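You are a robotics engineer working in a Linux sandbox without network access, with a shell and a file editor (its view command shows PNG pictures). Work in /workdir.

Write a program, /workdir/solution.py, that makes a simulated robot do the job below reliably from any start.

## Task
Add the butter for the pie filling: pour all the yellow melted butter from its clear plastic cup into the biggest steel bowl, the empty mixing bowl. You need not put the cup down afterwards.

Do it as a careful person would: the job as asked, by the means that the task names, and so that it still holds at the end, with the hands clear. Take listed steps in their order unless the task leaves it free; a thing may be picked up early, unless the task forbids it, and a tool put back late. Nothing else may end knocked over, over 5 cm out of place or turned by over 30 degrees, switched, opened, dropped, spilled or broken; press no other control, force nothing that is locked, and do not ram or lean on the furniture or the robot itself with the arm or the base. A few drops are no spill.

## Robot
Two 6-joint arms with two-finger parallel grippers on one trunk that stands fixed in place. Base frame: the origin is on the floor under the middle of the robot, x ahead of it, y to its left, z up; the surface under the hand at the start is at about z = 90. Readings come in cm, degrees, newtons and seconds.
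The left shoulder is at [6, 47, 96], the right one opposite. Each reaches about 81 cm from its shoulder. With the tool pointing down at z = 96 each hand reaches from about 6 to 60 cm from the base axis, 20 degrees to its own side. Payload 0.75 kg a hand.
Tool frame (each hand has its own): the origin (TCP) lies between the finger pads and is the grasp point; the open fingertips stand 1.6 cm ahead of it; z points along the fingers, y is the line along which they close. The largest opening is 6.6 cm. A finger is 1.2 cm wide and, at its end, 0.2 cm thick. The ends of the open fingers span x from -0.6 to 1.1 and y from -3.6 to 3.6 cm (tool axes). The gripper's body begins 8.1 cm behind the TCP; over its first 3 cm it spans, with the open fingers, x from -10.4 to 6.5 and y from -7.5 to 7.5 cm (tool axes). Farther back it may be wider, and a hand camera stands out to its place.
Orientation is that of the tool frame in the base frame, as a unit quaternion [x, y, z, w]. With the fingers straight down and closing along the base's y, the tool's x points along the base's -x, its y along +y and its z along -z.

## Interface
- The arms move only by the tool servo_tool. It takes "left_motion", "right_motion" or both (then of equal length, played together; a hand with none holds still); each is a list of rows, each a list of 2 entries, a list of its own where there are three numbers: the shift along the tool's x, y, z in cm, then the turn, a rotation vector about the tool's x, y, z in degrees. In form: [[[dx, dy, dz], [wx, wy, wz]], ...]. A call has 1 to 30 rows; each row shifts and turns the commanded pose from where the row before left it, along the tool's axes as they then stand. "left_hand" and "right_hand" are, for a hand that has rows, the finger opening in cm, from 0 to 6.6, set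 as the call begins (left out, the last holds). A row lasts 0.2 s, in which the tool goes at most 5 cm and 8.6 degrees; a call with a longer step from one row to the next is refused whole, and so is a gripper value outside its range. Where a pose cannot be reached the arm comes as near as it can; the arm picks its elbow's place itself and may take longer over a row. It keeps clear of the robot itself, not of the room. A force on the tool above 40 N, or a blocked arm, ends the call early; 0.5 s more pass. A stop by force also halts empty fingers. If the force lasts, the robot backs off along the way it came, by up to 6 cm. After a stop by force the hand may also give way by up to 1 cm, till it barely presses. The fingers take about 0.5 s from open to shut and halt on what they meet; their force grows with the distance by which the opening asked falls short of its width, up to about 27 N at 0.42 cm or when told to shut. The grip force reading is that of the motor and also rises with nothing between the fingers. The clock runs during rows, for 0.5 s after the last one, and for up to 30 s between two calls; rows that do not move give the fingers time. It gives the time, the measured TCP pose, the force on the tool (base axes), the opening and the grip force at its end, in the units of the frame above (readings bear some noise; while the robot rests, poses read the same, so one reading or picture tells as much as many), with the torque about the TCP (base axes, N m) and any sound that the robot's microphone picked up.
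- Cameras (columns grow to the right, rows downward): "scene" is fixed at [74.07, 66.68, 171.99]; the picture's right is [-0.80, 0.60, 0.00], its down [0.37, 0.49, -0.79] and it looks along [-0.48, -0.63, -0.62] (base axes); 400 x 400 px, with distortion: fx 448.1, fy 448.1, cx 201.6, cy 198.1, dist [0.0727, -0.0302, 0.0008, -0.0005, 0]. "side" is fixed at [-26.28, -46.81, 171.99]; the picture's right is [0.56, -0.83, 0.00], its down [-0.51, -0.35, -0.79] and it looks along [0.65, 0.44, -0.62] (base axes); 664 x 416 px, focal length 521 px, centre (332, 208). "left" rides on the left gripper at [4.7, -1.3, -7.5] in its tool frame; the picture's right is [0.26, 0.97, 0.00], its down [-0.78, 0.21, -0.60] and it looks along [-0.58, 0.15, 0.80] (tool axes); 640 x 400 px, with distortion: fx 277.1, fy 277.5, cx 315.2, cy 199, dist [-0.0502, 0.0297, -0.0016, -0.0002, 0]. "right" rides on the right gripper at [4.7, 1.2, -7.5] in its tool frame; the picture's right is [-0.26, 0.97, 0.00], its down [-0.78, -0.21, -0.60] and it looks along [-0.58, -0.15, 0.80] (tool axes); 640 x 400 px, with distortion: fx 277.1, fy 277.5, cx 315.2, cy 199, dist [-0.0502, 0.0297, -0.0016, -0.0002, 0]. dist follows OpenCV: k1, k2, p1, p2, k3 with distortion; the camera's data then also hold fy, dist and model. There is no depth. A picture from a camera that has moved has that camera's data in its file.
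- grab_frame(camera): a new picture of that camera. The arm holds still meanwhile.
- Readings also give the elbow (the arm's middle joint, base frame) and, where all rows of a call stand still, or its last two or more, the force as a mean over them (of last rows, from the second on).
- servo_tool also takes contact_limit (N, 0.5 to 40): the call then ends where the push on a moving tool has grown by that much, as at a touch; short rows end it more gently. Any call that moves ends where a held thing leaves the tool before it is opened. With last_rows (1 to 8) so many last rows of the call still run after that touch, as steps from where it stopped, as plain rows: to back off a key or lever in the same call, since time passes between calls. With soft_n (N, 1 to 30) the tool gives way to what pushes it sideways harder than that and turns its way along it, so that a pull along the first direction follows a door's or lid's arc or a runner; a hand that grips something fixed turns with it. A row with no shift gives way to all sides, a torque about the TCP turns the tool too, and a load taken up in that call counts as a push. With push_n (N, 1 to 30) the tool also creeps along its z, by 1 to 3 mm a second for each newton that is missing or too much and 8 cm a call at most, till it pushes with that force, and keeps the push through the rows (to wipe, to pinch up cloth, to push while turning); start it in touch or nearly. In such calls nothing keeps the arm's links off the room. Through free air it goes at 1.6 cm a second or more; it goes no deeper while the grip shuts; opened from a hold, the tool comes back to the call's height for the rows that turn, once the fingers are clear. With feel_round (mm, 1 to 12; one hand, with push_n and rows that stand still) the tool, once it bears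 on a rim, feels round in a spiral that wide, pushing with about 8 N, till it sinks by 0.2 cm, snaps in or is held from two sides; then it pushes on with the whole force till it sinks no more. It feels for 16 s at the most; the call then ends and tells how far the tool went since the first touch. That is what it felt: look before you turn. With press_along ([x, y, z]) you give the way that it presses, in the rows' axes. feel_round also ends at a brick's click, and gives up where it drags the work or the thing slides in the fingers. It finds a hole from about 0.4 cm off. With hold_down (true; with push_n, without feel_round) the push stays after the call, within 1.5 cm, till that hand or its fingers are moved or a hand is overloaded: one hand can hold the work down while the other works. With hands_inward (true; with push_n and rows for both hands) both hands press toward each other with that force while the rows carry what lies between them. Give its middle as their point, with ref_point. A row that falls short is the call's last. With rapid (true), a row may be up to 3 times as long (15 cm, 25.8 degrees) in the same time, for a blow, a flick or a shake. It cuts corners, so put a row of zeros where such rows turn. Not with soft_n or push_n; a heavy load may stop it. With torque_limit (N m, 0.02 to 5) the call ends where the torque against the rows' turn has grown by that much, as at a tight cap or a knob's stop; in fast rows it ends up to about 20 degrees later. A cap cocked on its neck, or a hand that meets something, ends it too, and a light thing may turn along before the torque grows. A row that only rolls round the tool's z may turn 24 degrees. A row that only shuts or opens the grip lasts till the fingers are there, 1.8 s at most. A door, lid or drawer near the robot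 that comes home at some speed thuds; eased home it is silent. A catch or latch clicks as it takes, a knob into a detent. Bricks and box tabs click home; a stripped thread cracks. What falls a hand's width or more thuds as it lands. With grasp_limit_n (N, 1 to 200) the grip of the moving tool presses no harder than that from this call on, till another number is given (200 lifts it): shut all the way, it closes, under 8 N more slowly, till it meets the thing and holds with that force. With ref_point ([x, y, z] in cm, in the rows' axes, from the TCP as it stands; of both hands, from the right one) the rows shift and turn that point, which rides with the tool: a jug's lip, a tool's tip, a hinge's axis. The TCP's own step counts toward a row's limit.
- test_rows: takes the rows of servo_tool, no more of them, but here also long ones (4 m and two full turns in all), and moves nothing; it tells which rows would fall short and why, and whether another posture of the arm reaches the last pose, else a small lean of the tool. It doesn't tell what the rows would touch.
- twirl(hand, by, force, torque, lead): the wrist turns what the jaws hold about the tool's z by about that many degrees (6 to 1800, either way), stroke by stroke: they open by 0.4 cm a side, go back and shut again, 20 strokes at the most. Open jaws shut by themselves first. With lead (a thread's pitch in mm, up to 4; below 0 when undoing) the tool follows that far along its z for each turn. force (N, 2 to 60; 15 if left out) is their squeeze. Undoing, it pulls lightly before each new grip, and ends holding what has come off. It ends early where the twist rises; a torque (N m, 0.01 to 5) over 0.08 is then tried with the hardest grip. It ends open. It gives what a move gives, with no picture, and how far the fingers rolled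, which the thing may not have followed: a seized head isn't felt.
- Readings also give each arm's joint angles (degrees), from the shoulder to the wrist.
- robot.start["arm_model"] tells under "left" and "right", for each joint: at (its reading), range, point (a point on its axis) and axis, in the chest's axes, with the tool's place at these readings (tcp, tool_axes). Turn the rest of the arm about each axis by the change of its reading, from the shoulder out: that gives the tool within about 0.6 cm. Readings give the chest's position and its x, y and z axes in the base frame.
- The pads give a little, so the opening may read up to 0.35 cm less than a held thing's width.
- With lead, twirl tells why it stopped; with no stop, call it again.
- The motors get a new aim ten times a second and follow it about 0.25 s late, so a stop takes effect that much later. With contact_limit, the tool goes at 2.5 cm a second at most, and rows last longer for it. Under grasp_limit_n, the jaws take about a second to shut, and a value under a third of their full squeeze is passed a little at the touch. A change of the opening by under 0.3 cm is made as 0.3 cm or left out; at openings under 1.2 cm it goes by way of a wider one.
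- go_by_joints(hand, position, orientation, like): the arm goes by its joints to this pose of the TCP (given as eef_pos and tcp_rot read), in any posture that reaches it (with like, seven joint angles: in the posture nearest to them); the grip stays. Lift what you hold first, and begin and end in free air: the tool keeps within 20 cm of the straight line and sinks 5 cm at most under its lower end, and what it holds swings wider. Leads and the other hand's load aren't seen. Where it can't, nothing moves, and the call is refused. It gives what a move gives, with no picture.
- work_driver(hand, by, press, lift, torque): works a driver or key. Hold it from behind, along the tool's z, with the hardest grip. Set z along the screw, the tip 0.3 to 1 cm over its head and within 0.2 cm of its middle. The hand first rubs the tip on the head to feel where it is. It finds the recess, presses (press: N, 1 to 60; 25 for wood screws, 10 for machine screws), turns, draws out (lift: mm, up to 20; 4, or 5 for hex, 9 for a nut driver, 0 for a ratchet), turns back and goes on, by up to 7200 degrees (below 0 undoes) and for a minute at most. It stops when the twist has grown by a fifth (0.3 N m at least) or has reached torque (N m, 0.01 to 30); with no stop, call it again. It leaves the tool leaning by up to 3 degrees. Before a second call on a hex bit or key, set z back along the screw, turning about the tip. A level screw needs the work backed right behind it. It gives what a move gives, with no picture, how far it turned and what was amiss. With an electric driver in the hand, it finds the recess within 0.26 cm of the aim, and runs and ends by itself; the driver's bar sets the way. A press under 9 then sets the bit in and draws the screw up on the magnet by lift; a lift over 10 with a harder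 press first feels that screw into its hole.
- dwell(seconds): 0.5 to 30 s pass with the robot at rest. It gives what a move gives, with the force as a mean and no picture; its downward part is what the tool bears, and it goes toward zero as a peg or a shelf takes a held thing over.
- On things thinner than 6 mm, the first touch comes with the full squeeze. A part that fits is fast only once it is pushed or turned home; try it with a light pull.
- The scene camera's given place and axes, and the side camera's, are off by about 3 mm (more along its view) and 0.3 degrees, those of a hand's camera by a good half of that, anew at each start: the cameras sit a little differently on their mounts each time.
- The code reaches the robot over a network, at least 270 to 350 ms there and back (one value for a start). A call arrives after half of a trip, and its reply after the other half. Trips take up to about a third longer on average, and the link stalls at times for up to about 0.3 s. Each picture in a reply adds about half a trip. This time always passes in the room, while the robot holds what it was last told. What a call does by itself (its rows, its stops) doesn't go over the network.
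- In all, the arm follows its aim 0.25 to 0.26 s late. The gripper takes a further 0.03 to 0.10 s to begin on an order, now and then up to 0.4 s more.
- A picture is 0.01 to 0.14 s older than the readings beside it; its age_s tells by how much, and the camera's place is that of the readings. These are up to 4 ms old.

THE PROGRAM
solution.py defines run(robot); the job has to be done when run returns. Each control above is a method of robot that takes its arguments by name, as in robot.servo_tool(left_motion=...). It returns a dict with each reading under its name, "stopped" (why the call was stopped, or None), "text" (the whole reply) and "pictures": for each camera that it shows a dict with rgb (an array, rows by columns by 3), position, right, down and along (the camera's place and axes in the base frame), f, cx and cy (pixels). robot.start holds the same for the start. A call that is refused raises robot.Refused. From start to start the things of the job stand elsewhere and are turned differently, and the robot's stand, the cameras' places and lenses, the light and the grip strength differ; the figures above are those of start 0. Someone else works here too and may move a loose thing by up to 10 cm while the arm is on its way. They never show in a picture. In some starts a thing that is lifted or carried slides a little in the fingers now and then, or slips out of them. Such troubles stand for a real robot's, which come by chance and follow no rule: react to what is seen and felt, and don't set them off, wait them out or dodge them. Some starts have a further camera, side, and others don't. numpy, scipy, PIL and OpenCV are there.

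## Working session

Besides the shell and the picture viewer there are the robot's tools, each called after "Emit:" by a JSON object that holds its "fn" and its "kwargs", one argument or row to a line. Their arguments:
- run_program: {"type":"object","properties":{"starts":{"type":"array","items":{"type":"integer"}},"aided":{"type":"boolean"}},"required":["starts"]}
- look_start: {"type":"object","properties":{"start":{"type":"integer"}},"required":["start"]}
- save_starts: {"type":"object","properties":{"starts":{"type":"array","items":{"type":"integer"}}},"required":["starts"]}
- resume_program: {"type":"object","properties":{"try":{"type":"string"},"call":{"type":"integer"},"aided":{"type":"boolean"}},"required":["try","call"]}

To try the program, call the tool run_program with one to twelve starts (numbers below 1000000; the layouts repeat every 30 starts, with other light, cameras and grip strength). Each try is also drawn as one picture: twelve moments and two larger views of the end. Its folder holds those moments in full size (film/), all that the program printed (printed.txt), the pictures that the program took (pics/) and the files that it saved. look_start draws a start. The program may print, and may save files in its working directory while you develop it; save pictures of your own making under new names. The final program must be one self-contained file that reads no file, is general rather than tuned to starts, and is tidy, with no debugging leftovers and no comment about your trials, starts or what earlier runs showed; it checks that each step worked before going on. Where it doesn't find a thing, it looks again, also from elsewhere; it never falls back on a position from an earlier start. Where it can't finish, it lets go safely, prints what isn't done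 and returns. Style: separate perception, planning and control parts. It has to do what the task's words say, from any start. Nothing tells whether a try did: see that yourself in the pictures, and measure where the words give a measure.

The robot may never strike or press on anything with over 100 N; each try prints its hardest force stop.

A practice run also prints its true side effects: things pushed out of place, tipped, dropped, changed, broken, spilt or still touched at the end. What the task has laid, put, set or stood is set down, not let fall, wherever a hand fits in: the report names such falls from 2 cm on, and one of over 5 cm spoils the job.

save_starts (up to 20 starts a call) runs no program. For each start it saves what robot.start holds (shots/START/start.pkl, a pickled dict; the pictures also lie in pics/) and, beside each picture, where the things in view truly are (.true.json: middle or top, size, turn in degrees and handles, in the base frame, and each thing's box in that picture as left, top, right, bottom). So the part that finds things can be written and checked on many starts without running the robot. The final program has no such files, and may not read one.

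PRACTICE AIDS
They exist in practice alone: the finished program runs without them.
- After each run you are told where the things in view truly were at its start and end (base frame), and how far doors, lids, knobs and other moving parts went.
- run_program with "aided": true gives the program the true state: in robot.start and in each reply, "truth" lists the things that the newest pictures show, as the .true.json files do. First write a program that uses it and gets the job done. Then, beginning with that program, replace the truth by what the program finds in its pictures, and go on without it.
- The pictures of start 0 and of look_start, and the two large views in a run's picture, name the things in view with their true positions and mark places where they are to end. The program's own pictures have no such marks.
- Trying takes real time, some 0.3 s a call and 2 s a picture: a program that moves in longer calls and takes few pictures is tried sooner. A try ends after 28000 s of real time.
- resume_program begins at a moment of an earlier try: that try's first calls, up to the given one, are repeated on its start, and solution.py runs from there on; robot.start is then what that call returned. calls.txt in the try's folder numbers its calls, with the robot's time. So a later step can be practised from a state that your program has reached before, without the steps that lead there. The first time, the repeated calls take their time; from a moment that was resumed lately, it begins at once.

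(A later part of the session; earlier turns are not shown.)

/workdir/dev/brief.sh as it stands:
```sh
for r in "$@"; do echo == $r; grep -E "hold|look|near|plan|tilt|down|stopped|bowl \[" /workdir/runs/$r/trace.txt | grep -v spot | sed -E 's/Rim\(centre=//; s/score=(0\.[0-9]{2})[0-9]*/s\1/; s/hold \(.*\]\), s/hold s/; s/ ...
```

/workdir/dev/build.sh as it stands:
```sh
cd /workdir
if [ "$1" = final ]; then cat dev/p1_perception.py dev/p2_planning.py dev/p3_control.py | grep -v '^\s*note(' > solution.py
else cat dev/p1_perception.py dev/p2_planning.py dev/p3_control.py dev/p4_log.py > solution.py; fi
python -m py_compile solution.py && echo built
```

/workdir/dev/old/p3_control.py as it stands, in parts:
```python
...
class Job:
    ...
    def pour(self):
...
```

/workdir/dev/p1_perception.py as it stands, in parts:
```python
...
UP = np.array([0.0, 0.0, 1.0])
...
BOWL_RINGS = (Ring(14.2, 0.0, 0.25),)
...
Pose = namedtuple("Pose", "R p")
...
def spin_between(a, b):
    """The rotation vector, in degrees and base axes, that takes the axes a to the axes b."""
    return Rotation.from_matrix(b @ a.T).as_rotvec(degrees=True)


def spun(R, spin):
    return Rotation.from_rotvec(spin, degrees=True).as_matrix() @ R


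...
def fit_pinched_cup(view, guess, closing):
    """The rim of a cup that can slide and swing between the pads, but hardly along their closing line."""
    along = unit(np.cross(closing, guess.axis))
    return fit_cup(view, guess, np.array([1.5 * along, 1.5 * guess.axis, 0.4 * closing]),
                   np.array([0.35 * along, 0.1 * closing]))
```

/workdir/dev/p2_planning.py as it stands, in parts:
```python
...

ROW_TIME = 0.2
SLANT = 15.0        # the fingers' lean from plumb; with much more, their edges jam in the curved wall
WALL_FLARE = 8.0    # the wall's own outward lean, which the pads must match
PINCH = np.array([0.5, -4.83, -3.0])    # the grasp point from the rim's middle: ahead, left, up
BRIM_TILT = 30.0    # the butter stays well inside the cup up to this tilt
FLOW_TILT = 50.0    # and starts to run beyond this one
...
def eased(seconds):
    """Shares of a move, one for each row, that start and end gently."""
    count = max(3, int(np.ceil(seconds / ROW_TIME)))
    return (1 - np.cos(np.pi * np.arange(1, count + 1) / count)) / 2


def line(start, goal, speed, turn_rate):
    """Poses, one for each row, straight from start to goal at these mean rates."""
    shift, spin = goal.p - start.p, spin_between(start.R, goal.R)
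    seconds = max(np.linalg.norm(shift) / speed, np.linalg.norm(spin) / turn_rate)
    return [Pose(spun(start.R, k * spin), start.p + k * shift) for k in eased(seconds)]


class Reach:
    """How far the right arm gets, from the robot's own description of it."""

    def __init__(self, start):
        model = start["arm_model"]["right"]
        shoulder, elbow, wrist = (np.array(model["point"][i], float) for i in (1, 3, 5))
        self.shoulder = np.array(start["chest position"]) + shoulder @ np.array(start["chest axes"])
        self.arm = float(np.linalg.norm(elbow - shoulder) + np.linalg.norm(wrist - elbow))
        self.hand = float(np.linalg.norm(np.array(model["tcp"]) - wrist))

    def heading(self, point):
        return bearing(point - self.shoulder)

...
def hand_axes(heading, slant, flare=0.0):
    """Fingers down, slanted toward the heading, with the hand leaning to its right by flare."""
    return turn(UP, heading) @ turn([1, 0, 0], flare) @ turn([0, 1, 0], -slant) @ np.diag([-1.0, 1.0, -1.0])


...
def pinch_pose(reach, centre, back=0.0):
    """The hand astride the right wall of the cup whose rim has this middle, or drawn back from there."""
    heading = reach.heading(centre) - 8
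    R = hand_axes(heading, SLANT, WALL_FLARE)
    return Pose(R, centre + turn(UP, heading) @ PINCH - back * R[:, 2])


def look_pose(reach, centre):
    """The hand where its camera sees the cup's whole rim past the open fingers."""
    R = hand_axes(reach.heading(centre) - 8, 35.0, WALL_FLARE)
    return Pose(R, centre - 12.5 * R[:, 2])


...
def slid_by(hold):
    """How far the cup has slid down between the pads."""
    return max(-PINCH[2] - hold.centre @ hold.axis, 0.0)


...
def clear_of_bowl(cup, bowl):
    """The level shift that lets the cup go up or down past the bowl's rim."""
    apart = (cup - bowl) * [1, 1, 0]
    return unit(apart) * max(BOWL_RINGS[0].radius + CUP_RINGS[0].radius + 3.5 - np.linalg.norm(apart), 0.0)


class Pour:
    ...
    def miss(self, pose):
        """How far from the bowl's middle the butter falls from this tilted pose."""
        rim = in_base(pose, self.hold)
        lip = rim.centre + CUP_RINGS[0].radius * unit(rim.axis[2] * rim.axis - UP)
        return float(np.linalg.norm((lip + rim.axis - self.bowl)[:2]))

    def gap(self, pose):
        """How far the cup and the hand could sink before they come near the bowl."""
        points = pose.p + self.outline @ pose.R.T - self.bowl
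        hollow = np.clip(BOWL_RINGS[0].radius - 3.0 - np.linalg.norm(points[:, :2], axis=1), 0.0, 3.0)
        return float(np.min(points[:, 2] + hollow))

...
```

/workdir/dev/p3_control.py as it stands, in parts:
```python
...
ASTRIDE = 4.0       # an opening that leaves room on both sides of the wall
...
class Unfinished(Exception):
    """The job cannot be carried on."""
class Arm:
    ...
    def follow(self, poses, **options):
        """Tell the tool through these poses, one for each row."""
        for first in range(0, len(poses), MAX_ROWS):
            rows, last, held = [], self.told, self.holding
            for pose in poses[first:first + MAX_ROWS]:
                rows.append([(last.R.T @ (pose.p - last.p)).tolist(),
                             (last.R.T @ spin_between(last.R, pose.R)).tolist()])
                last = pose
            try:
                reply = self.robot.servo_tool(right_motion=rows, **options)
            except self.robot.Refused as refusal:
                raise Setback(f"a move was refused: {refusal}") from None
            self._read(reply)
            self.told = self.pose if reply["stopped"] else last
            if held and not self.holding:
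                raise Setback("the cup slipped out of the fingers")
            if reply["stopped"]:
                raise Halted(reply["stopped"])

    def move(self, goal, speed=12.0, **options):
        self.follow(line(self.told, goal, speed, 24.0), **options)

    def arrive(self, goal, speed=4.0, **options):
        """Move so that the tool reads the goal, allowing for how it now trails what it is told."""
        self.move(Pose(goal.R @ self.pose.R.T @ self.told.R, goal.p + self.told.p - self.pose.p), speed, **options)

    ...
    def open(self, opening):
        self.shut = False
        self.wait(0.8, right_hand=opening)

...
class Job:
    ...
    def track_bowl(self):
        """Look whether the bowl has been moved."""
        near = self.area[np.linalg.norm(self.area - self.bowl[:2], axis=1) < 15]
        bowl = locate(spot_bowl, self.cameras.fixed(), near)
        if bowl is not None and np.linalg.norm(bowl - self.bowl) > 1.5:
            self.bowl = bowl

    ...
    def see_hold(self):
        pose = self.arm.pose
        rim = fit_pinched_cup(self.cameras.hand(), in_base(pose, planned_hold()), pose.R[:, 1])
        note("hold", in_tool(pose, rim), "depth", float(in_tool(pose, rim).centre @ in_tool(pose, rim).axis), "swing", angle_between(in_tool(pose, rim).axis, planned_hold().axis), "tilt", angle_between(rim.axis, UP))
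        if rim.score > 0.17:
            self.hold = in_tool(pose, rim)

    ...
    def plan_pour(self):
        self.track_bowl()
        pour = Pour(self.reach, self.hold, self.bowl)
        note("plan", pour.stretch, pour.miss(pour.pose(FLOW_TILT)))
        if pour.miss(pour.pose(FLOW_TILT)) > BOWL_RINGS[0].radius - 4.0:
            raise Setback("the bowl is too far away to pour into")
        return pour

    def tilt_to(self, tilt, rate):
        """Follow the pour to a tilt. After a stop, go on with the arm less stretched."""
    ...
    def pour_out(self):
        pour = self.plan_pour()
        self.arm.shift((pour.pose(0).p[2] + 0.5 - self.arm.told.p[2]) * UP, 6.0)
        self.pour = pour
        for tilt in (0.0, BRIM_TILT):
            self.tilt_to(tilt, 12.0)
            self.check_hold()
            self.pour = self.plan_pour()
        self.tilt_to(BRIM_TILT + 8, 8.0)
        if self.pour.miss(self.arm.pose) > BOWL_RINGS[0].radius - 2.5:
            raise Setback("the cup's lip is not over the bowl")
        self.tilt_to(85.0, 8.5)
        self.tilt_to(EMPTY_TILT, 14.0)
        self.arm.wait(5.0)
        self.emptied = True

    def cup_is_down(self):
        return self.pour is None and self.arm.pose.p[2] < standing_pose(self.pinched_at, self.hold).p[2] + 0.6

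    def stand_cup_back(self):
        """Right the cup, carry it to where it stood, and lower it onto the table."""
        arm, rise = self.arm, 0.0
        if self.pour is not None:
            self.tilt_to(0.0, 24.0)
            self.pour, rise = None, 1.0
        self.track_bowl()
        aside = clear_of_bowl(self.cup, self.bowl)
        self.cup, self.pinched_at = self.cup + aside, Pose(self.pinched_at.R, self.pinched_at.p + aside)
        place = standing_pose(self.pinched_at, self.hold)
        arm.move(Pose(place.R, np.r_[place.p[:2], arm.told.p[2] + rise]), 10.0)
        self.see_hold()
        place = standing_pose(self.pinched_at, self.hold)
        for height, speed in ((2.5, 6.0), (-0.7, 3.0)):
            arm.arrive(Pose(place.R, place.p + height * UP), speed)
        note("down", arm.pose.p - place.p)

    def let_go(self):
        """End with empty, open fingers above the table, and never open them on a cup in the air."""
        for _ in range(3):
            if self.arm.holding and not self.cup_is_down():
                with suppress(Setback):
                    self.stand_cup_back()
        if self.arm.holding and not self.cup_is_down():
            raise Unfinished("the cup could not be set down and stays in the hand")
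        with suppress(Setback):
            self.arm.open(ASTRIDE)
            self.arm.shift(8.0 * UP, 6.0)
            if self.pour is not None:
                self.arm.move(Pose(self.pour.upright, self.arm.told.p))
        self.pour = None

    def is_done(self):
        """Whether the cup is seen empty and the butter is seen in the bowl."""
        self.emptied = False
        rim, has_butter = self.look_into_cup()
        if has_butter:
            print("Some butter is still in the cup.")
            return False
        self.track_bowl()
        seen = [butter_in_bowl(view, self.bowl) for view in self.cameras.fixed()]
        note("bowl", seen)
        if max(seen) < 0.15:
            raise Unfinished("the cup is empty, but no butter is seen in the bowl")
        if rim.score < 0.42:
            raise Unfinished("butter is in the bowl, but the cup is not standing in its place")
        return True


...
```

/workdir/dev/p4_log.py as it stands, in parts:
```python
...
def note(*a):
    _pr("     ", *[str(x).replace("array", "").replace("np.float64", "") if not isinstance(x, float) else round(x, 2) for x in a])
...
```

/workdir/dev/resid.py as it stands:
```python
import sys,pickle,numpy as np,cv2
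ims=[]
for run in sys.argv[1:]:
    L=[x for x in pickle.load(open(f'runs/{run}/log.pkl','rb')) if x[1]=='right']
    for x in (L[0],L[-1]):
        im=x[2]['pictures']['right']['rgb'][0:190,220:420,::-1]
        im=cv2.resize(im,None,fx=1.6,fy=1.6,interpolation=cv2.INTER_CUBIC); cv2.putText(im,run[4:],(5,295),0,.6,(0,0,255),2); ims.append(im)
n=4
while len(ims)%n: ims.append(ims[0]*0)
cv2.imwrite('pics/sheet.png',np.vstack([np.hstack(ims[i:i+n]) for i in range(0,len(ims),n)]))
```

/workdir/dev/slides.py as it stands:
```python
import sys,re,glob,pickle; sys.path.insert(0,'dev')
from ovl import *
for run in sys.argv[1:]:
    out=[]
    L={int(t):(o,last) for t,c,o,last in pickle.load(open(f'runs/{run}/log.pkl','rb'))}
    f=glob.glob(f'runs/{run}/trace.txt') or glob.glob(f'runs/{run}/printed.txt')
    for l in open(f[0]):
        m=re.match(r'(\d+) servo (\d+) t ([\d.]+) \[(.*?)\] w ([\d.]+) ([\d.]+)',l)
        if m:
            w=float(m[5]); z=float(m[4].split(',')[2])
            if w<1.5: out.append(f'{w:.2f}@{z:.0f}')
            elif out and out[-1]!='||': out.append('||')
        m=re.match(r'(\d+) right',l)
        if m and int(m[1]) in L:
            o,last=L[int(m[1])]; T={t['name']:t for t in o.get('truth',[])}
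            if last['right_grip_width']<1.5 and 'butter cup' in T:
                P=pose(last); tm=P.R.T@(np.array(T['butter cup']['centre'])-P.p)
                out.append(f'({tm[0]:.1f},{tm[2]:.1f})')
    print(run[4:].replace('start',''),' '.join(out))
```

```bash
cd /workdir && python - <<'EOF'
import re
p2=open('dev/p2_planning.py').read()
p2=p2.replace('''WALL_FLARE = 8.0 ''','''LOOK_SLANT = 35.0   # the lean at which the hand camera sees a cup's whole rim past the fingers
WALL_FLARE = 8.0 ''')
p2=p2.replace('''    """The hand where its camera sees the cup's whole rim past the open fingers."""
    R = hand_axes(reach.heading(centre) - 8, 35.0, WALL_FLARE)
''','''    """The hand where its camera looks into the cup whose rim has this middle."""
    R = hand_axes(reach.heading(centre) + PINCH_YAW, LOOK_SLANT, WALL_FLARE)
''')
p2=p2.replace("heading = reach.heading(centre) - 8","heading = reach.heading(centre) + PINCH_YAW")
p2=p2.replace('''BRIM_TILT = 30.0 ''','''PINCH_YAW = -8.0    # the hand's heading from the line to the cup, as it stands at the cup's right
BRIM_TILT = 30.0 ''')
p2=p2.replace('''def line(start, goal, speed, turn_rate):
    """Poses, one for each row, straight from start to goal at these mean rates."""
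    shift, spin = goal.p - start.p, spin_between(start.R, goal.R)
    seconds = max(np.linalg.norm(shift) / speed, np.linalg.norm(spin) / turn_rate)
    return [Pose(spun(start.R, k * spin), start.p + k * shift) for k in eased(seconds)]
''','''def line(start, goal, speed, turn_rate):
    """Poses, one for each row, straight from start to goal at these mean rates."""
    shift, spin = goal.p - start.p, spin_between(start.R, goal.R)
    seconds = max(np.linalg.norm(shift) / speed, np.linalg.norm(spin) / turn_rate)
    return [Pose(spun(start.R, k * spin), start.p + k * shift) for k in eased(seconds)]


def in_short_steps(start, poses):
    """The poses, with more put between any two that lie too far apart for one row."""
    steps = []
    for pose in poses:
        shift, spin = pose.p - start.p, spin_between(start.R, pose.R)
        count = 1 + int(max(np.linalg.norm(shift) / ROW_SHIFT, np.linalg.norm(spin) / ROW_TURN))
        steps += [Pose(spun(start.R, k * spin), start.p + k * shift) for k in np.arange(1, count + 1) / count]
        start = pose
    return steps
''')
p2=p2.replace("ROW_TIME = 0.2\n","ROW_TIME, ROW_SHIFT, ROW_TURN = 0.2, 4.8, 8.4\n")
p2=p2.replace('''    def gap(self, pose):''','''    def lands_in_bowl(self, trailing=0.0):
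        """Whether the first butter falls well inside the bowl, with the hand this far off its plan."""
        pose = self.pose(FLOW_TILT)
        return self.miss(Pose(pose.R, pose.p + trailing)) < BOWL_RINGS[0].radius - 3.0

    def gap(self, pose):''')
open('dev/p2_planning.py','w').write(p2)

p3=open('dev/p3_control.py').read()
p3=p3.replace('''        """Tell the tool through these poses, one for each row."""
        for first''','''        """Tell the tool through these poses, one for each row."""
        poses = in_short_steps(self.told, poses)
        for first''')
p3=p3.replace('''        if pour.miss(pour.pose(FLOW_TILT)) > BOWL_RINGS[0].radius - 4.0:''','''        if not pour.lands_in_bowl():''')
p3=p3.replace('''        self.tilt_to(BRIM_TILT + 8, 8.0)
        if self.pour.miss(self.arm.pose) > BOWL_RINGS[0].radius - 2.5:
''','''        self.tilt_to(FLOW_TILT - 8, 8.0)
        if not self.pour.lands_in_bowl(self.arm.pose.p - self.arm.told.p):
''')
a=p3.index("    def cup_is_down"); b=p3.index("    def is_done")
p3=p3[:a]+'''    def stand_cup_back(self):
        """Right the cup, carry it to where it stood, and lower it onto the table."""
        arm, rise = self.arm, 0.0
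        if self.pour is not None:
            self.tilt_to(0.0, 20.0)
            self.pour, rise = None, 1.0
        self.track_bowl()
        aside = clear_of_bowl(self.cup, self.bowl)
        place = Pose(self.pinched_at.R, self.pinched_at.p + aside)
        self.cup, self.pinched_at = self.cup + aside, place
        arm.move(Pose(place.R, np.r_[place.p[:2], arm.told.p[2] + rise]), 10.0)
        self.see_hold()
        lowest = max(slid_by(self.hold) - 0.7, 0.0)
        for height, speed in ((lowest + 2.5, 6.0), (lowest, 3.0)):
            arm.arrive(Pose(place.R, place.p + height * UP), speed)
        note("down", arm.pose.p - place.p, lowest)

    def cup_is_aloft(self):
        """Whether the hand holds the cup higher than it could stand, even if pinched by its very rim."""
        return self.arm.holding and self.arm.pose.p[2] > self.pinched_at.p[2] - PINCH[2] + 0.5

    def let_go(self):
        """End with empty, open fingers above the table, and never open them on a cup in the air."""
        for _ in range(3):
            if self.arm.holding:
                with suppress(Setback):
                    self.stand_cup_back()
            if not self.cup_is_aloft():
                break
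        else:
            raise Unfinished("the cup could not be set down and stays in the hand")
        with suppress(Setback):
            self.arm.open(ASTRIDE)
            self.arm.shift(8.0 * UP, 6.0)
            if self.pour is not None:
                self.arm.move(Pose(self.pour.upright, self.arm.told.p))
        self.pour = None

'''+p3[b:]
open('dev/p3_control.py','w').write(p3)
p1=open('dev/p1_perception.py').read()
p1=p1.replace("np.array([1.5 * along, 1.5 * guess.axis, 0.4 * closing]),\n                   np.array([0.35 * along, 0.1 * closing])","np.array([1.5 * along, 2.0 * guess.axis, 0.4 * closing]),\n                   np.array([0.25 * along, 0.1 * closing])")
open('dev/p1_perception.py','w').write(p1)
EOF
sh dev/build.sh
```

```text
built
```

Emit:
{"fn": "run_program", "kwargs": {
  "starts": [0,1,2,3,4,5,14,16,17,18,19,30],
  "aided": true
}}

```text
start 0: the program ran to its end; ended at 85 s after 45 calls; force stops 0; side effects: none; picture: runs/009_start0/film.png
truly, at the start (base frame, cm): butter cup middle [38.8, -38.5, 93.8], turned -102.0 degrees; mixing bowl middle [40.8, 8.9, 95.5], turned 179.0 degrees
truly, at the end (base frame, cm): butter cup middle [39.3, -37.9, 93.8], turned -109.0 degrees; mixing bowl middle [40.8, 8.9, 95.5], turned 179.0 degrees
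Done: the butter is in the mixing bowl, and the empty cup is back on the table.

start 1: the program ran to its end; ended at 84 s after 45 calls; force stops 0; side effects: none; picture: runs/009_start1/film.png
truly, at the start (base frame, cm): butter cup middle [39.9, -29.6, 93.8], turned 175.0 degrees; mixing bowl middle [38.1, 4.9, 95.5], turned 76.0 degrees
truly, at the end (base frame, cm): butter cup middle [40.1, -29.7, 93.8], turned 173.0 degrees; mixing bowl middle [38.1, 4.9, 95.5], turned 77.0 degrees
Done: the butter is in the mixing bowl, and the empty cup is back on the table.

start 2: the program ran to its end; ended at 80 s after 45 calls; force stops 0; side effects: none; picture: runs/009_start2/film.png
truly, at the start (base frame, cm): butter cup middle [40.6, -17.0, 93.8], turned 65.0 degrees; mixing bowl middle [38.0, 8.8, 95.5], turned 4.0 degrees
truly, at the end (base frame, cm): butter cup middle [41.3, -16.4, 93.8], turned 61.0 degrees; mixing bowl middle [38.0, 8.8, 95.5], turned 4.0 degrees
Done: the butter is in the mixing bowl, and the empty cup is back on the table.

start 3: the program ran to its end; ended at 84 s after 45 calls; force stops 0; side effects: none; picture: runs/009_start3/film.png
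truly, at the start (base frame, cm): butter cup middle [42.3, -25.1, 93.8], turned 164.0 degrees; mixing bowl middle [39.4, 1.4, 95.5], turned -177.0 degrees
truly, at the end (base frame, cm): butter cup middle [43.9, -24.3, 93.8], turned 144.0 degrees; mixing bowl middle [39.4, 1.4, 95.5], turned -177.0 degrees
Done: the butter is in the mixing bowl, and the empty cup is back on the table.

start 4: the program ran to its end; ended at 84 s after 45 calls; force stops 0; side effects: none; picture: runs/009_start4/film.png
truly, at the start (base frame, cm): butter cup middle [33.1, -18.4, 93.8], turned 162.0 degrees; mixing bowl middle [38.9, 6.6, 95.5], turned 100.0 degrees
truly, at the end (base frame, cm): butter cup middle [33.9, -18.2, 93.8], turned 159.0 degrees; mixing bowl middle [38.9, 6.6, 95.5], turned 100.0 degrees
Done: the butter is in the mixing bowl, and the empty cup is back on the table.

start 5: the program ran to its end; ended at 86 s after 45 calls; force stops 0; side effects: none; picture: runs/009_start5/film.png
truly, at the start (base frame, cm): butter cup middle [48.6, -38.6, 93.8], turned -86.0 degrees; mixing bowl middle [40.4, 5.3, 95.5], turned 174.0 degrees
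truly, at the end (base frame, cm): butter cup middle [49.5, -38.9, 93.8], turned -94.0 degrees; mixing bowl middle [40.4, 5.3, 95.5], turned 174.0 degrees; sugar cup middle [74.0, -60.2, 93.8], turned -90.0 degrees; non-slip mat middle [78.6, -21.5, 90.1], turned -89.0 degrees
Done: the butter is in the mixing bowl, and the empty cup is back on the table.

start 14: the program ran to its end; ended at 88 s after 45 calls; force stops 0; side effects: none; picture: runs/009_start14/film.png
truly, at the start (base frame, cm): butter cup middle [34.9, -37.2, 93.8], turned 46.0 degrees; mixing bowl middle [38.9, 6.2, 95.5], turned -112.0 degrees
truly, at the end (base frame, cm): butter cup middle [35.7, -37.2, 93.8], turned 36.0 degrees; mixing bowl middle [38.9, 6.2, 95.5], turned -112.0 degrees
Done: the butter is in the mixing bowl, and the empty cup is back on the table.

start 16: the program ran to its end; ended at 88 s after 45 calls; force stops 0; side effects: none; picture: runs/009_start16/film.png
truly, at the start (base frame, cm): butter cup middle [45.6, -31.8, 93.8], turned -170.0 degrees; mixing bowl middle [38.8, -1.1, 95.5], turned -6.0 degrees
truly, at the end (base frame, cm): butter cup middle [46.6, -31.9, 93.8], turned -169.0 degrees; mixing bowl middle [38.8, -1.1, 95.5], turned -6.0 degrees; sugar cup middle [74.0, -60.2, 93.8], turned -90.0 degrees
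Done: the butter is in the mixing bowl, and the empty cup is back on the table.

start 17: the program ran to its end; ended at 84 s after 45 calls; force stops 0; side effects: none; picture: runs/009_start17/film.png
truly, at the start (base frame, cm): butter cup middle [38.8, -30.8, 93.8], turned -109.0 degrees; mixing bowl middle [40.4, -0.6, 95.5], turned -94.0 degrees
truly, at the end (base frame, cm): butter cup middle [39.3, -30.5, 93.8], turned -112.0 degrees; mixing bowl middle [40.4, -0.6, 95.5], turned -94.0 degrees
Done: the butter is in the mixing bowl, and the empty cup is back on the table.

start 18: the program ran to its end; ended at 82 s after 45 calls; force stops 0; side effects: none; picture: runs/009_start18/film.png
truly, at the start (base frame, cm): butter cup middle [46.9, -27.6, 93.8], turned 161.0 degrees; mixing bowl middle [41.4, 4.7, 95.5], turned 87.0 degrees
truly, at the end (base frame, cm): butter cup middle [48.6, -27.2, 93.8], turned 143.0 degrees; mixing bowl middle [41.4, 4.7, 95.5], turned 87.0 degrees; non-slip mat middle [78.6, -21.5, 90.1], turned -89.0 degrees
Done: the butter is in the mixing bowl, and the empty cup is back on the table.

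start 19: the program ran to its end; ended at 86 s after 45 calls; force stops 0; side effects: none; picture: runs/009_start19/film.png
truly, at the start (base frame, cm): butter cup middle [45.1, -29.1, 93.8], turned 98.0 degrees; mixing bowl middle [40.8, 11.2, 95.5], turned 80.0 degrees
truly, at the end (base frame, cm): butter cup middle [46.2, -29.3, 93.8], turned 87.0 degrees; mixing bowl middle [40.8, 11.2, 95.5], turned 80.0 degrees; sugar cup middle [74.0, -55.2, 93.8], turned -90.0 degrees
Done: the butter is in the mixing bowl, and the empty cup is back on the table.

start 30: the program ran to its end; ended at 87 s after 45 calls; force stops 0; side effects: none; picture: runs/009_start30/film.png
truly, at the start (base frame, cm): butter cup middle [38.8, -38.5, 93.8], turned -102.0 degrees; mixing bowl middle [40.8, 8.9, 95.5], turned 179.0 degrees
truly, at the end (base frame, cm): butter cup middle [39.1, -38.6, 93.8], turned -99.0 degrees; mixing bowl middle [40.8, 8.9, 95.5], turned 179.0 degrees
Done: the butter is in the mixing bowl, and the empty cup is back on the table.
```

```bash
cd /workdir && R=$(ls runs | grep ^009); python dev/slides.py $R; sh dev/brief.sh $R
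```

```text
0 0.38@95 0.38@98 (0.9,1.9) 0.38@111 0.38@111 (0.2,2.3) 0.36@109 (0.4,1.9) 0.36@109 0.34@111 0.34@121 0.34@120 0.36@109 0.34@109 0.34@111 (0.6,1.9) 0.34@98 0.34@95 ||
1 0.30@94 0.30@97 (1.0,1.2) 0.30@111 0.30@111 (0.8,1.4) 0.30@109 (0.8,0.9) 0.30@109 0.28@111 0.25@120 0.25@120 0.28@110 0.28@110 0.25@111 (0.9,1.2) 0.25@98 0.25@95 ||
14 0.24@94 0.24@97 (0.4,0.9) 0.24@111 0.24@111 (0.3,1.0) 0.24@108 (0.1,0.8) 0.24@109 0.22@111 0.22@120 0.22@120 0.20@109 0.20@109 0.20@111 (0.4,1.0) 0.20@98 0.20@94 ||
16 0.40@94 0.40@96 (0.1,0.4) 0.30@110 0.30@111 (0.4,0.4) 0.30@109 (0.2,0.5) 0.30@106 0.23@111 0.23@120 0.23@120 0.17@110 0.17@109 0.17@111 (0.4,0.7) 0.17@98 0.17@94 ||
17 0.27@94 0.27@97 (0.5,0.5) 0.27@111 0.25@111 (0.7,0.5) 0.25@109 (0.9,1.0) 0.25@107 0.19@112 0.17@121 0.17@121 0.17@109 0.17@109 0.17@111 (0.6,0.8) 0.17@98 0.17@94 ||
18 0.27@94 0.27@97 (-0.1,0.9) 0.27@111 0.27@111 (-0.3,0.9) 0.27@108 (-0.3,0.7) 0.27@108 0.23@110 0.23@120 0.23@120 0.19@110 0.19@110 0.19@112 (-0.1,1.4) 0.19@97 0.19@95 ||
19 0.26@94 0.26@97 (-0.6,0.3) 0.20@110 0.20@111 (0.0,0.6) 0.20@112 (-0.1,0.8) 0.20@109 0.20@111 0.17@121 0.17@120 0.17@110 0.17@110 0.17@111 (0.0,0.6) 0.17@98 0.17@95 ||
2 0.24@94 0.24@97 (0.2,1.0) 0.21@110 0.21@111 (0.2,1.3) 0.21@109 (0.3,1.4) 0.21@108 0.18@110 0.18@120 0.18@120 0.18@110 0.18@110 0.18@111 (0.7,2.1) 0.18@98 0.18@96 ||
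3 0.36@94 0.36@97 (0.0,1.0) 0.36@110 0.35@110 (-0.1,1.4) 0.34@109 (-0.2,1.3) 0.33@108 0.29@111 0.26@120 0.26@120 0.26@109 0.26@109 0.26@111 (-0.2,1.4) 0.23@98 0.23@95 ||
30 0.43@95 0.43@98 (1.2,1.5) 0.39@111 0.38@111 (0.2,1.9) 0.38@110 (0.4,1.7) 0.35@109 0.33@111 0.33@120 0.33@120 0.29@109 0.29@110 0.29@112 (0.9,1.8) 0.29@98 0.30@95 ||
4 0.30@94 0.30@97 (-0.1,0.4) 0.30@110 0.30@111 (-0.1,0.3) 0.30@108 (-0.1,0.3) 0.30@108 0.26@111 0.17@121 0.17@121 0.17@109 0.17@109 0.17@111 (-0.1,0.3) 0.17@97 0.17@94 ||
5 0.22@95 0.22@97 (1.2,1.4) 0.22@111 0.22@111 (1.1,1.5) 0.22@109 (1.3,1.6) 0.22@109 0.19@111 0.19@120 0.19@120 0.19@110 0.19@110 0.19@113 (1.3,1.6) 0.15@98 0.19@95 ||
== 009_start0
look s0.82) 0.6111111|near s0.48) [ 0.68 -0.08  0.1 ]|hold s0.25) depth 2.85 swing 6.17 tilt 1.21|plan 0.91 1.95|tilt 0.83 miss 11.19 gap 5.39|hold s0.21) depth 2.86 swing 3.37 tilt 7.65|plan 0.91 3.27|tilt 28.92 miss 10.33 gap 3.
89|hold s0.24) depth 3.02 swing 2.34 tilt 27.43|plan 0.91 3.11|tilt 41.61 miss 5.67 gap 3.78|tilt 84.61 miss 0.1 gap 3.26|tilt 127.85 miss 3.3 gap 3.59|tilt 1.76 miss 10.45 gap 4.1|hold s0.27) depth 2.64 swing 7.29 tilt 3.33|down 
[-0.04  0.    0.02] 0.0|look s0.83) 0.0|bowl [1.0, 1.0]|
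== 009_start1
look s0.80) 0.6111111|near s0.46) [0.07 0.51 0.3 ]|hold s0.23) depth 2.61 swing 5.34 tilt 4.72|plan 0.91 0.23|tilt 0.78 miss 8.4 gap 5.59|hold s0.24) depth 2.81 swing 1.07 tilt 5.46|plan 0.91 0.23|tilt 28.9 miss 4.52 gap 4.02|hold
 s0.21) depth 2.75 swing 2.67 tilt 31.6|plan 0.91 0.23|tilt 41.65 miss 1.04 gap 3.89|tilt 84.85 miss 0.08 gap 3.43|tilt 128.15 miss 0.32 gap 3.47|tilt 2.33 miss 6.02 gap 4.01|hold s0.23) depth 2.65 swing 4.28 tilt 4.88|down [ 0.07
 -0.09  0.09] 0.0|look s0.75) 0.0|bowl [1.0, 1.0]|
== 009_start14
look s0.80) 0.6493056|near s0.46) [0.02 0.09 0.29]|hold s0.25) depth 2.93 swing 4.54 tilt 6.51|plan 0.91 0.23|tilt 0.6 miss 9.76 gap 5.59|hold s0.24) depth 3.05 swing 2.87 tilt 2.46|plan 0.91 0.23|tilt 29.0 miss 5.95 gap 4.13|hold
 s0.25) depth 3.24 swing 1.83 tilt 29.28|plan 0.91 0.23|tilt 41.28 miss 1.91 gap 3.72|tilt 84.83 miss 0.05 gap 3.17|tilt 128.22 miss 0.25 gap 3.45|tilt 2.47 miss 6.5 gap 3.92|hold s0.29) depth 2.67 swing 6.09 tilt 4.4|down [ 0.13 
-0.13  0.14] 0.0|look s0.90) 0.0|bowl [1.0, 0.9079861044883728]|
== 009_start16
look s0.84) 0.6111111|near s0.48) [-0.11 -0.27 -0.08]|hold s0.28) depth 3.16 swing 5.63 tilt 2.04|plan 0.91 0.23|tilt 0.84 miss 4.98 gap 5.59|hold s0.24) depth 3.13 swing 7.72 tilt 2.0|plan 0.91 0.23|tilt 29.2 miss 2.7 gap 4.37|ho
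ld s0.27) depth 3.01 swing 5.36 tilt 27.39|plan 0.91 0.23|tilt 39.96 miss 0.89 gap 1.2|tilt 84.74 miss 0.15 gap 3.63|tilt 128.06 miss 0.24 gap 3.58|tilt 1.77 miss 2.41 gap 4.36|hold s0.28) depth 2.9 swing 3.01 tilt 0.43|down [ 0.0
6 -0.08  0.44] 0.0|look s0.91) 0.0|bowl [1.0, 1.0]|
== 009_start17
look s0.84) 0.6623264|near s0.54) [ 0.03 -0.12 -0.31]|hold s0.27) depth 2.82 swing 5.39 tilt 4.99|plan 0.91 0.23|tilt 0.67 miss 5.89 gap 5.82|hold s0.26) depth 3.18 swing 3.07 tilt 3.04|plan 0.91 0.23|tilt 29.62 miss 2.19 gap 4.57
|hold s0.24) depth 3.3 swing 2.58 tilt 29.49|plan 0.91 0.23|tilt 40.35 miss 0.85 gap 2.0|tilt 84.69 miss 0.14 gap 3.75|tilt 128.03 miss 0.23 gap 3.87|tilt 2.39 miss 3.01 gap 3.96|hold s0.25) depth 3.14 swing 5.66 tilt 6.17|down [ 
0.18 -0.08  0.21] 0.0|look s0.92) 0.0|bowl [1.0, 1.0]|
== 009_start18
look s0.70) 0.5555556|near s0.46) [-0.13  0.08 -0.11]|hold s0.27) depth 2.76 swing 7.9 tilt 6.92|plan 0.91 1.29|tilt 0.59 miss 10.81 gap 5.56|hold s0.30) depth 2.99 swing 6.89 tilt 2.13|plan 0.91 1.45|tilt 29.12 miss 8.73 gap 4.27
|hold s0.28) depth 2.87 swing 7.74 tilt 30.05|plan 0.91 1.66|tilt 41.13 miss 4.6 gap 3.54|tilt 84.79 miss 0.06 gap 3.44|tilt 128.13 miss 2.01 gap 3.57|tilt 1.93 miss 9.76 gap 4.23|hold s0.27) depth 2.57 swing 10.64 tilt 9.46|down 
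[ 0.3  -0.1   0.51] 0.0|look s0.89) 0.0|bowl [0.9365234375, 1.0]|
== 009_start19
look s0.90) 0.6542969|near s0.46) [-0.12 -0.56  0.16]|hold s0.23) depth 3.27 swing 3.21 tilt 2.33|plan 0.91 4.86|tilt 1.01 miss 15.61 gap 5.59|hold s0.24) depth 2.92 swing 6.43 tilt 3.57|plan 0.92 5.18|tilt 29.15 miss 14.39 gap 4.
19|hold s0.20) depth 2.9 swing 5.56 tilt 28.01|plan 0.92 4.87|tilt 41.18 miss 7.77 gap 3.59|tilt 84.79 miss 0.85 gap 3.58|tilt 128.14 miss 5.03 gap 3.66|tilt 1.94 miss 12.69 gap 4.08|hold s0.23) depth 2.79 swing 9.96 tilt 10.13|do
wn [ 0.15 -0.19  0.52] 0.0|look s0.89) 0.0|bowl [1.0, 1.0]|
== 009_start2
look s0.81) 0.6882053|near s0.53) [0.04 0.07 0.07]|hold s0.30) depth 3.27 swing 3.79 tilt 4.76|plan 0.91 1.88|tilt 0.78 miss 10.29 gap 5.62|hold s0.27) depth 3.03 swing 4.66 tilt 1.91|plan 0.91 2.32|tilt 29.23 miss 9.54 gap 4.17|h
old s0.26) depth 2.93 swing 6.78 tilt 31.48|plan 0.91 2.81|tilt 41.1 miss 5.75 gap 3.55|tilt 84.61 miss 0.06 gap 3.25|tilt 127.92 miss 3.12 gap 3.52|tilt 2.07 miss 11.02 gap 4.14|hold s0.24) depth 1.8 swing 11.63 tilt 9.51|down [ 
0.24 -0.2   1.7 ] 0.5|look s0.92) 0.0|bowl [1.0, 1.0]|
== 009_start3
look s0.73) 0.5555556|near s0.49) [-0.04 -0.02  0.3 ]|hold s0.25) depth 3.22 swing 2.9 tilt 3.65|plan 0.91 0.23|tilt 0.61 miss 5.26 gap 5.57|hold s0.25) depth 2.58 swing 5.39 tilt 2.52|plan 0.91 0.23|tilt 29.45 miss 3.77 gap 4.39|
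hold s0.22) depth 3.13 swing 2.41 tilt 28.24|plan 0.91 0.23|tilt 41.51 miss 0.47 gap 3.43|tilt 84.78 miss 0.06 gap 3.46|tilt 128.24 miss 0.29 gap 3.42|tilt 1.78 miss 3.88 gap 4.2|hold s0.27) depth 2.81 swing 8.53 tilt 6.88|down [ 
0.21 -0.06  0.58] 0.0|look s0.93) 0.0|bowl [1.0, 1.0]|
== 009_start30
look s0.80) 0.6111111|near s0.54) [ 0.51 -0.11  0.09]|hold s0.30) depth 2.78 swing 2.71 tilt 6.09|plan 0.91 3.12|tilt 0.85 miss 11.55 gap 5.48|hold s0.25) depth 2.44 swing 5.84 tilt 2.28|plan 0.91 3.55|tilt 28.8 miss 11.46 gap 3.8
4|hold s0.28) depth 2.99 swing 3.75 tilt 28.17|plan 0.91 3.74|tilt 41.41 miss 6.53 gap 3.83|tilt 84.39 miss 0.1 gap 3.35|tilt 127.89 miss 3.85 gap 3.7|tilt 1.92 miss 11.16 gap 4.23|hold s0.28) depth 2.87 swing 4.73 tilt 6.8|down [
 0.09 -0.17  0.16] 0.0|look s0.83) 0.0|bowl [1.0, 1.0]|
== 009_start4
look s0.77) 0.6111111|near s0.47) [-0.08 -0.67  0.16]|hold s0.31) depth 3.1 swing 3.71 tilt 3.27|plan 0.91 0.25|tilt 0.61 miss 11.02 gap 5.65|hold s0.27) depth 3.06 swing 4.84 tilt 1.46|plan 0.91 0.49|tilt 29.2 miss 7.5 gap 4.27|h
old s0.25) depth 3.37 swing 2.13 tilt 27.07|plan 0.91 0.43|tilt 41.01 miss 3.18 gap 3.45|tilt 84.61 miss 0.15 gap 3.34|tilt 128.32 miss 0.63 gap 3.72|tilt 1.96 miss 7.29 gap 4.11|hold s0.27) depth 3.2 swing 7.44 tilt 5.87|down [ 0
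.27 -0.04  0.16] 0.0|look s0.92) 0.0|bowl [1.0, 1.0]|
== 009_start5
look s0.79) 0.6642795|near s0.48) [ 0.61  0.4  -0.04]|hold s0.26) depth 2.65 swing 2.86 tilt 5.92|plan 0.91 0.2|tilt 0.91 miss 8.68 gap 5.43|hold s0.26) depth 2.38 swing 2.9 tilt 2.34|plan 0.91 0.23|tilt 29.44 miss 6.18 gap 4.35|h
old s0.22) depth 2.48 swing 1.76 tilt 31.04|plan 0.91 0.23|tilt 41.16 miss 2.44 gap 3.52|tilt 84.57 miss 0.11 gap 3.35|tilt 128.19 miss 0.13 gap 3.42|tilt 2.14 miss 7.88 gap 3.99|hold s0.26) depth 2.45 swing 3.85 tilt 5.26|down [ 
0.08 -0.14  0.42] 0.0|look s0.88) 0.0|bowl [1.0, 1.0]|
```

View /workdir/runs/009_start19/film.png

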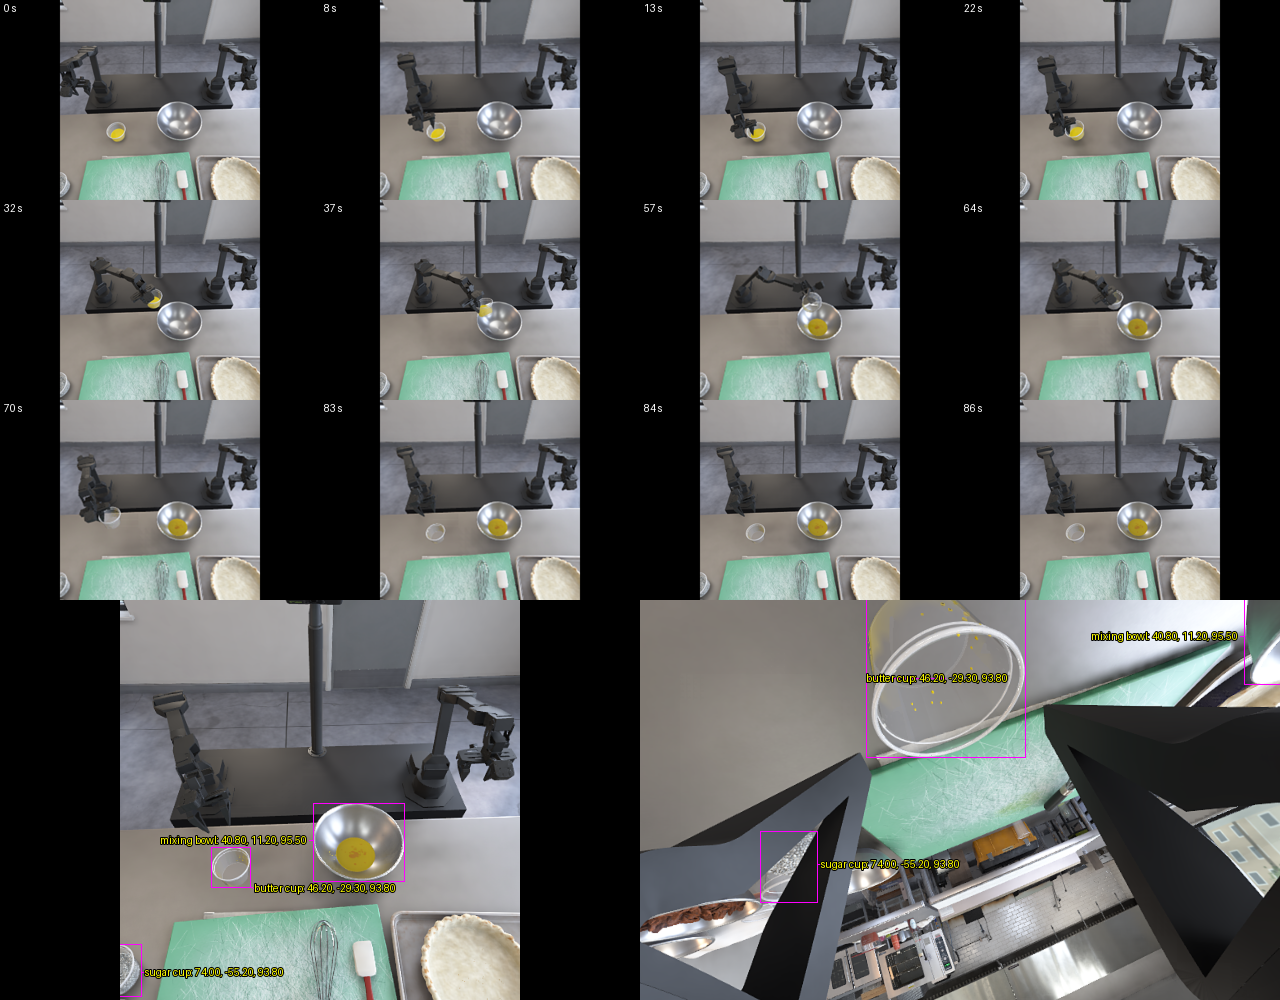

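```bash
cd /workdir && python dev/resid.py 009_start19 009_start0 009_start2 009_start16 009_start17 009_start4 && ls runs/009_start19 runs/009_start19/pics | head -50
```

```text
runs/009_start19:
calls.txt
film
film.png
log.pkl
pics
printed.txt
solution.py
trace.txt

runs/009_start19/pics:
000_left.json
000_left.png
000_right.json
000_right.png
000_scene.json
000_scene.png
000_side.json
000_side.png
001_scene.json
001_scene.png
002_side.json
002_side.png
004_right.json
004_right.png
007_right.json
007_right.png
010_scene.json
010_scene.png
011_side.json
011_side.png
016_right.json
016_right.png
017_scene.json
017_scene.png
018_side.json
018_side.png
022_right.json
022_right.png
023_scene.json
023_scene.png
024_side.json
024_side.png
026_right.json
026_right.png
027_scene.json
027_scene.png
028_side.json
028_side.png
038_scene.json
```

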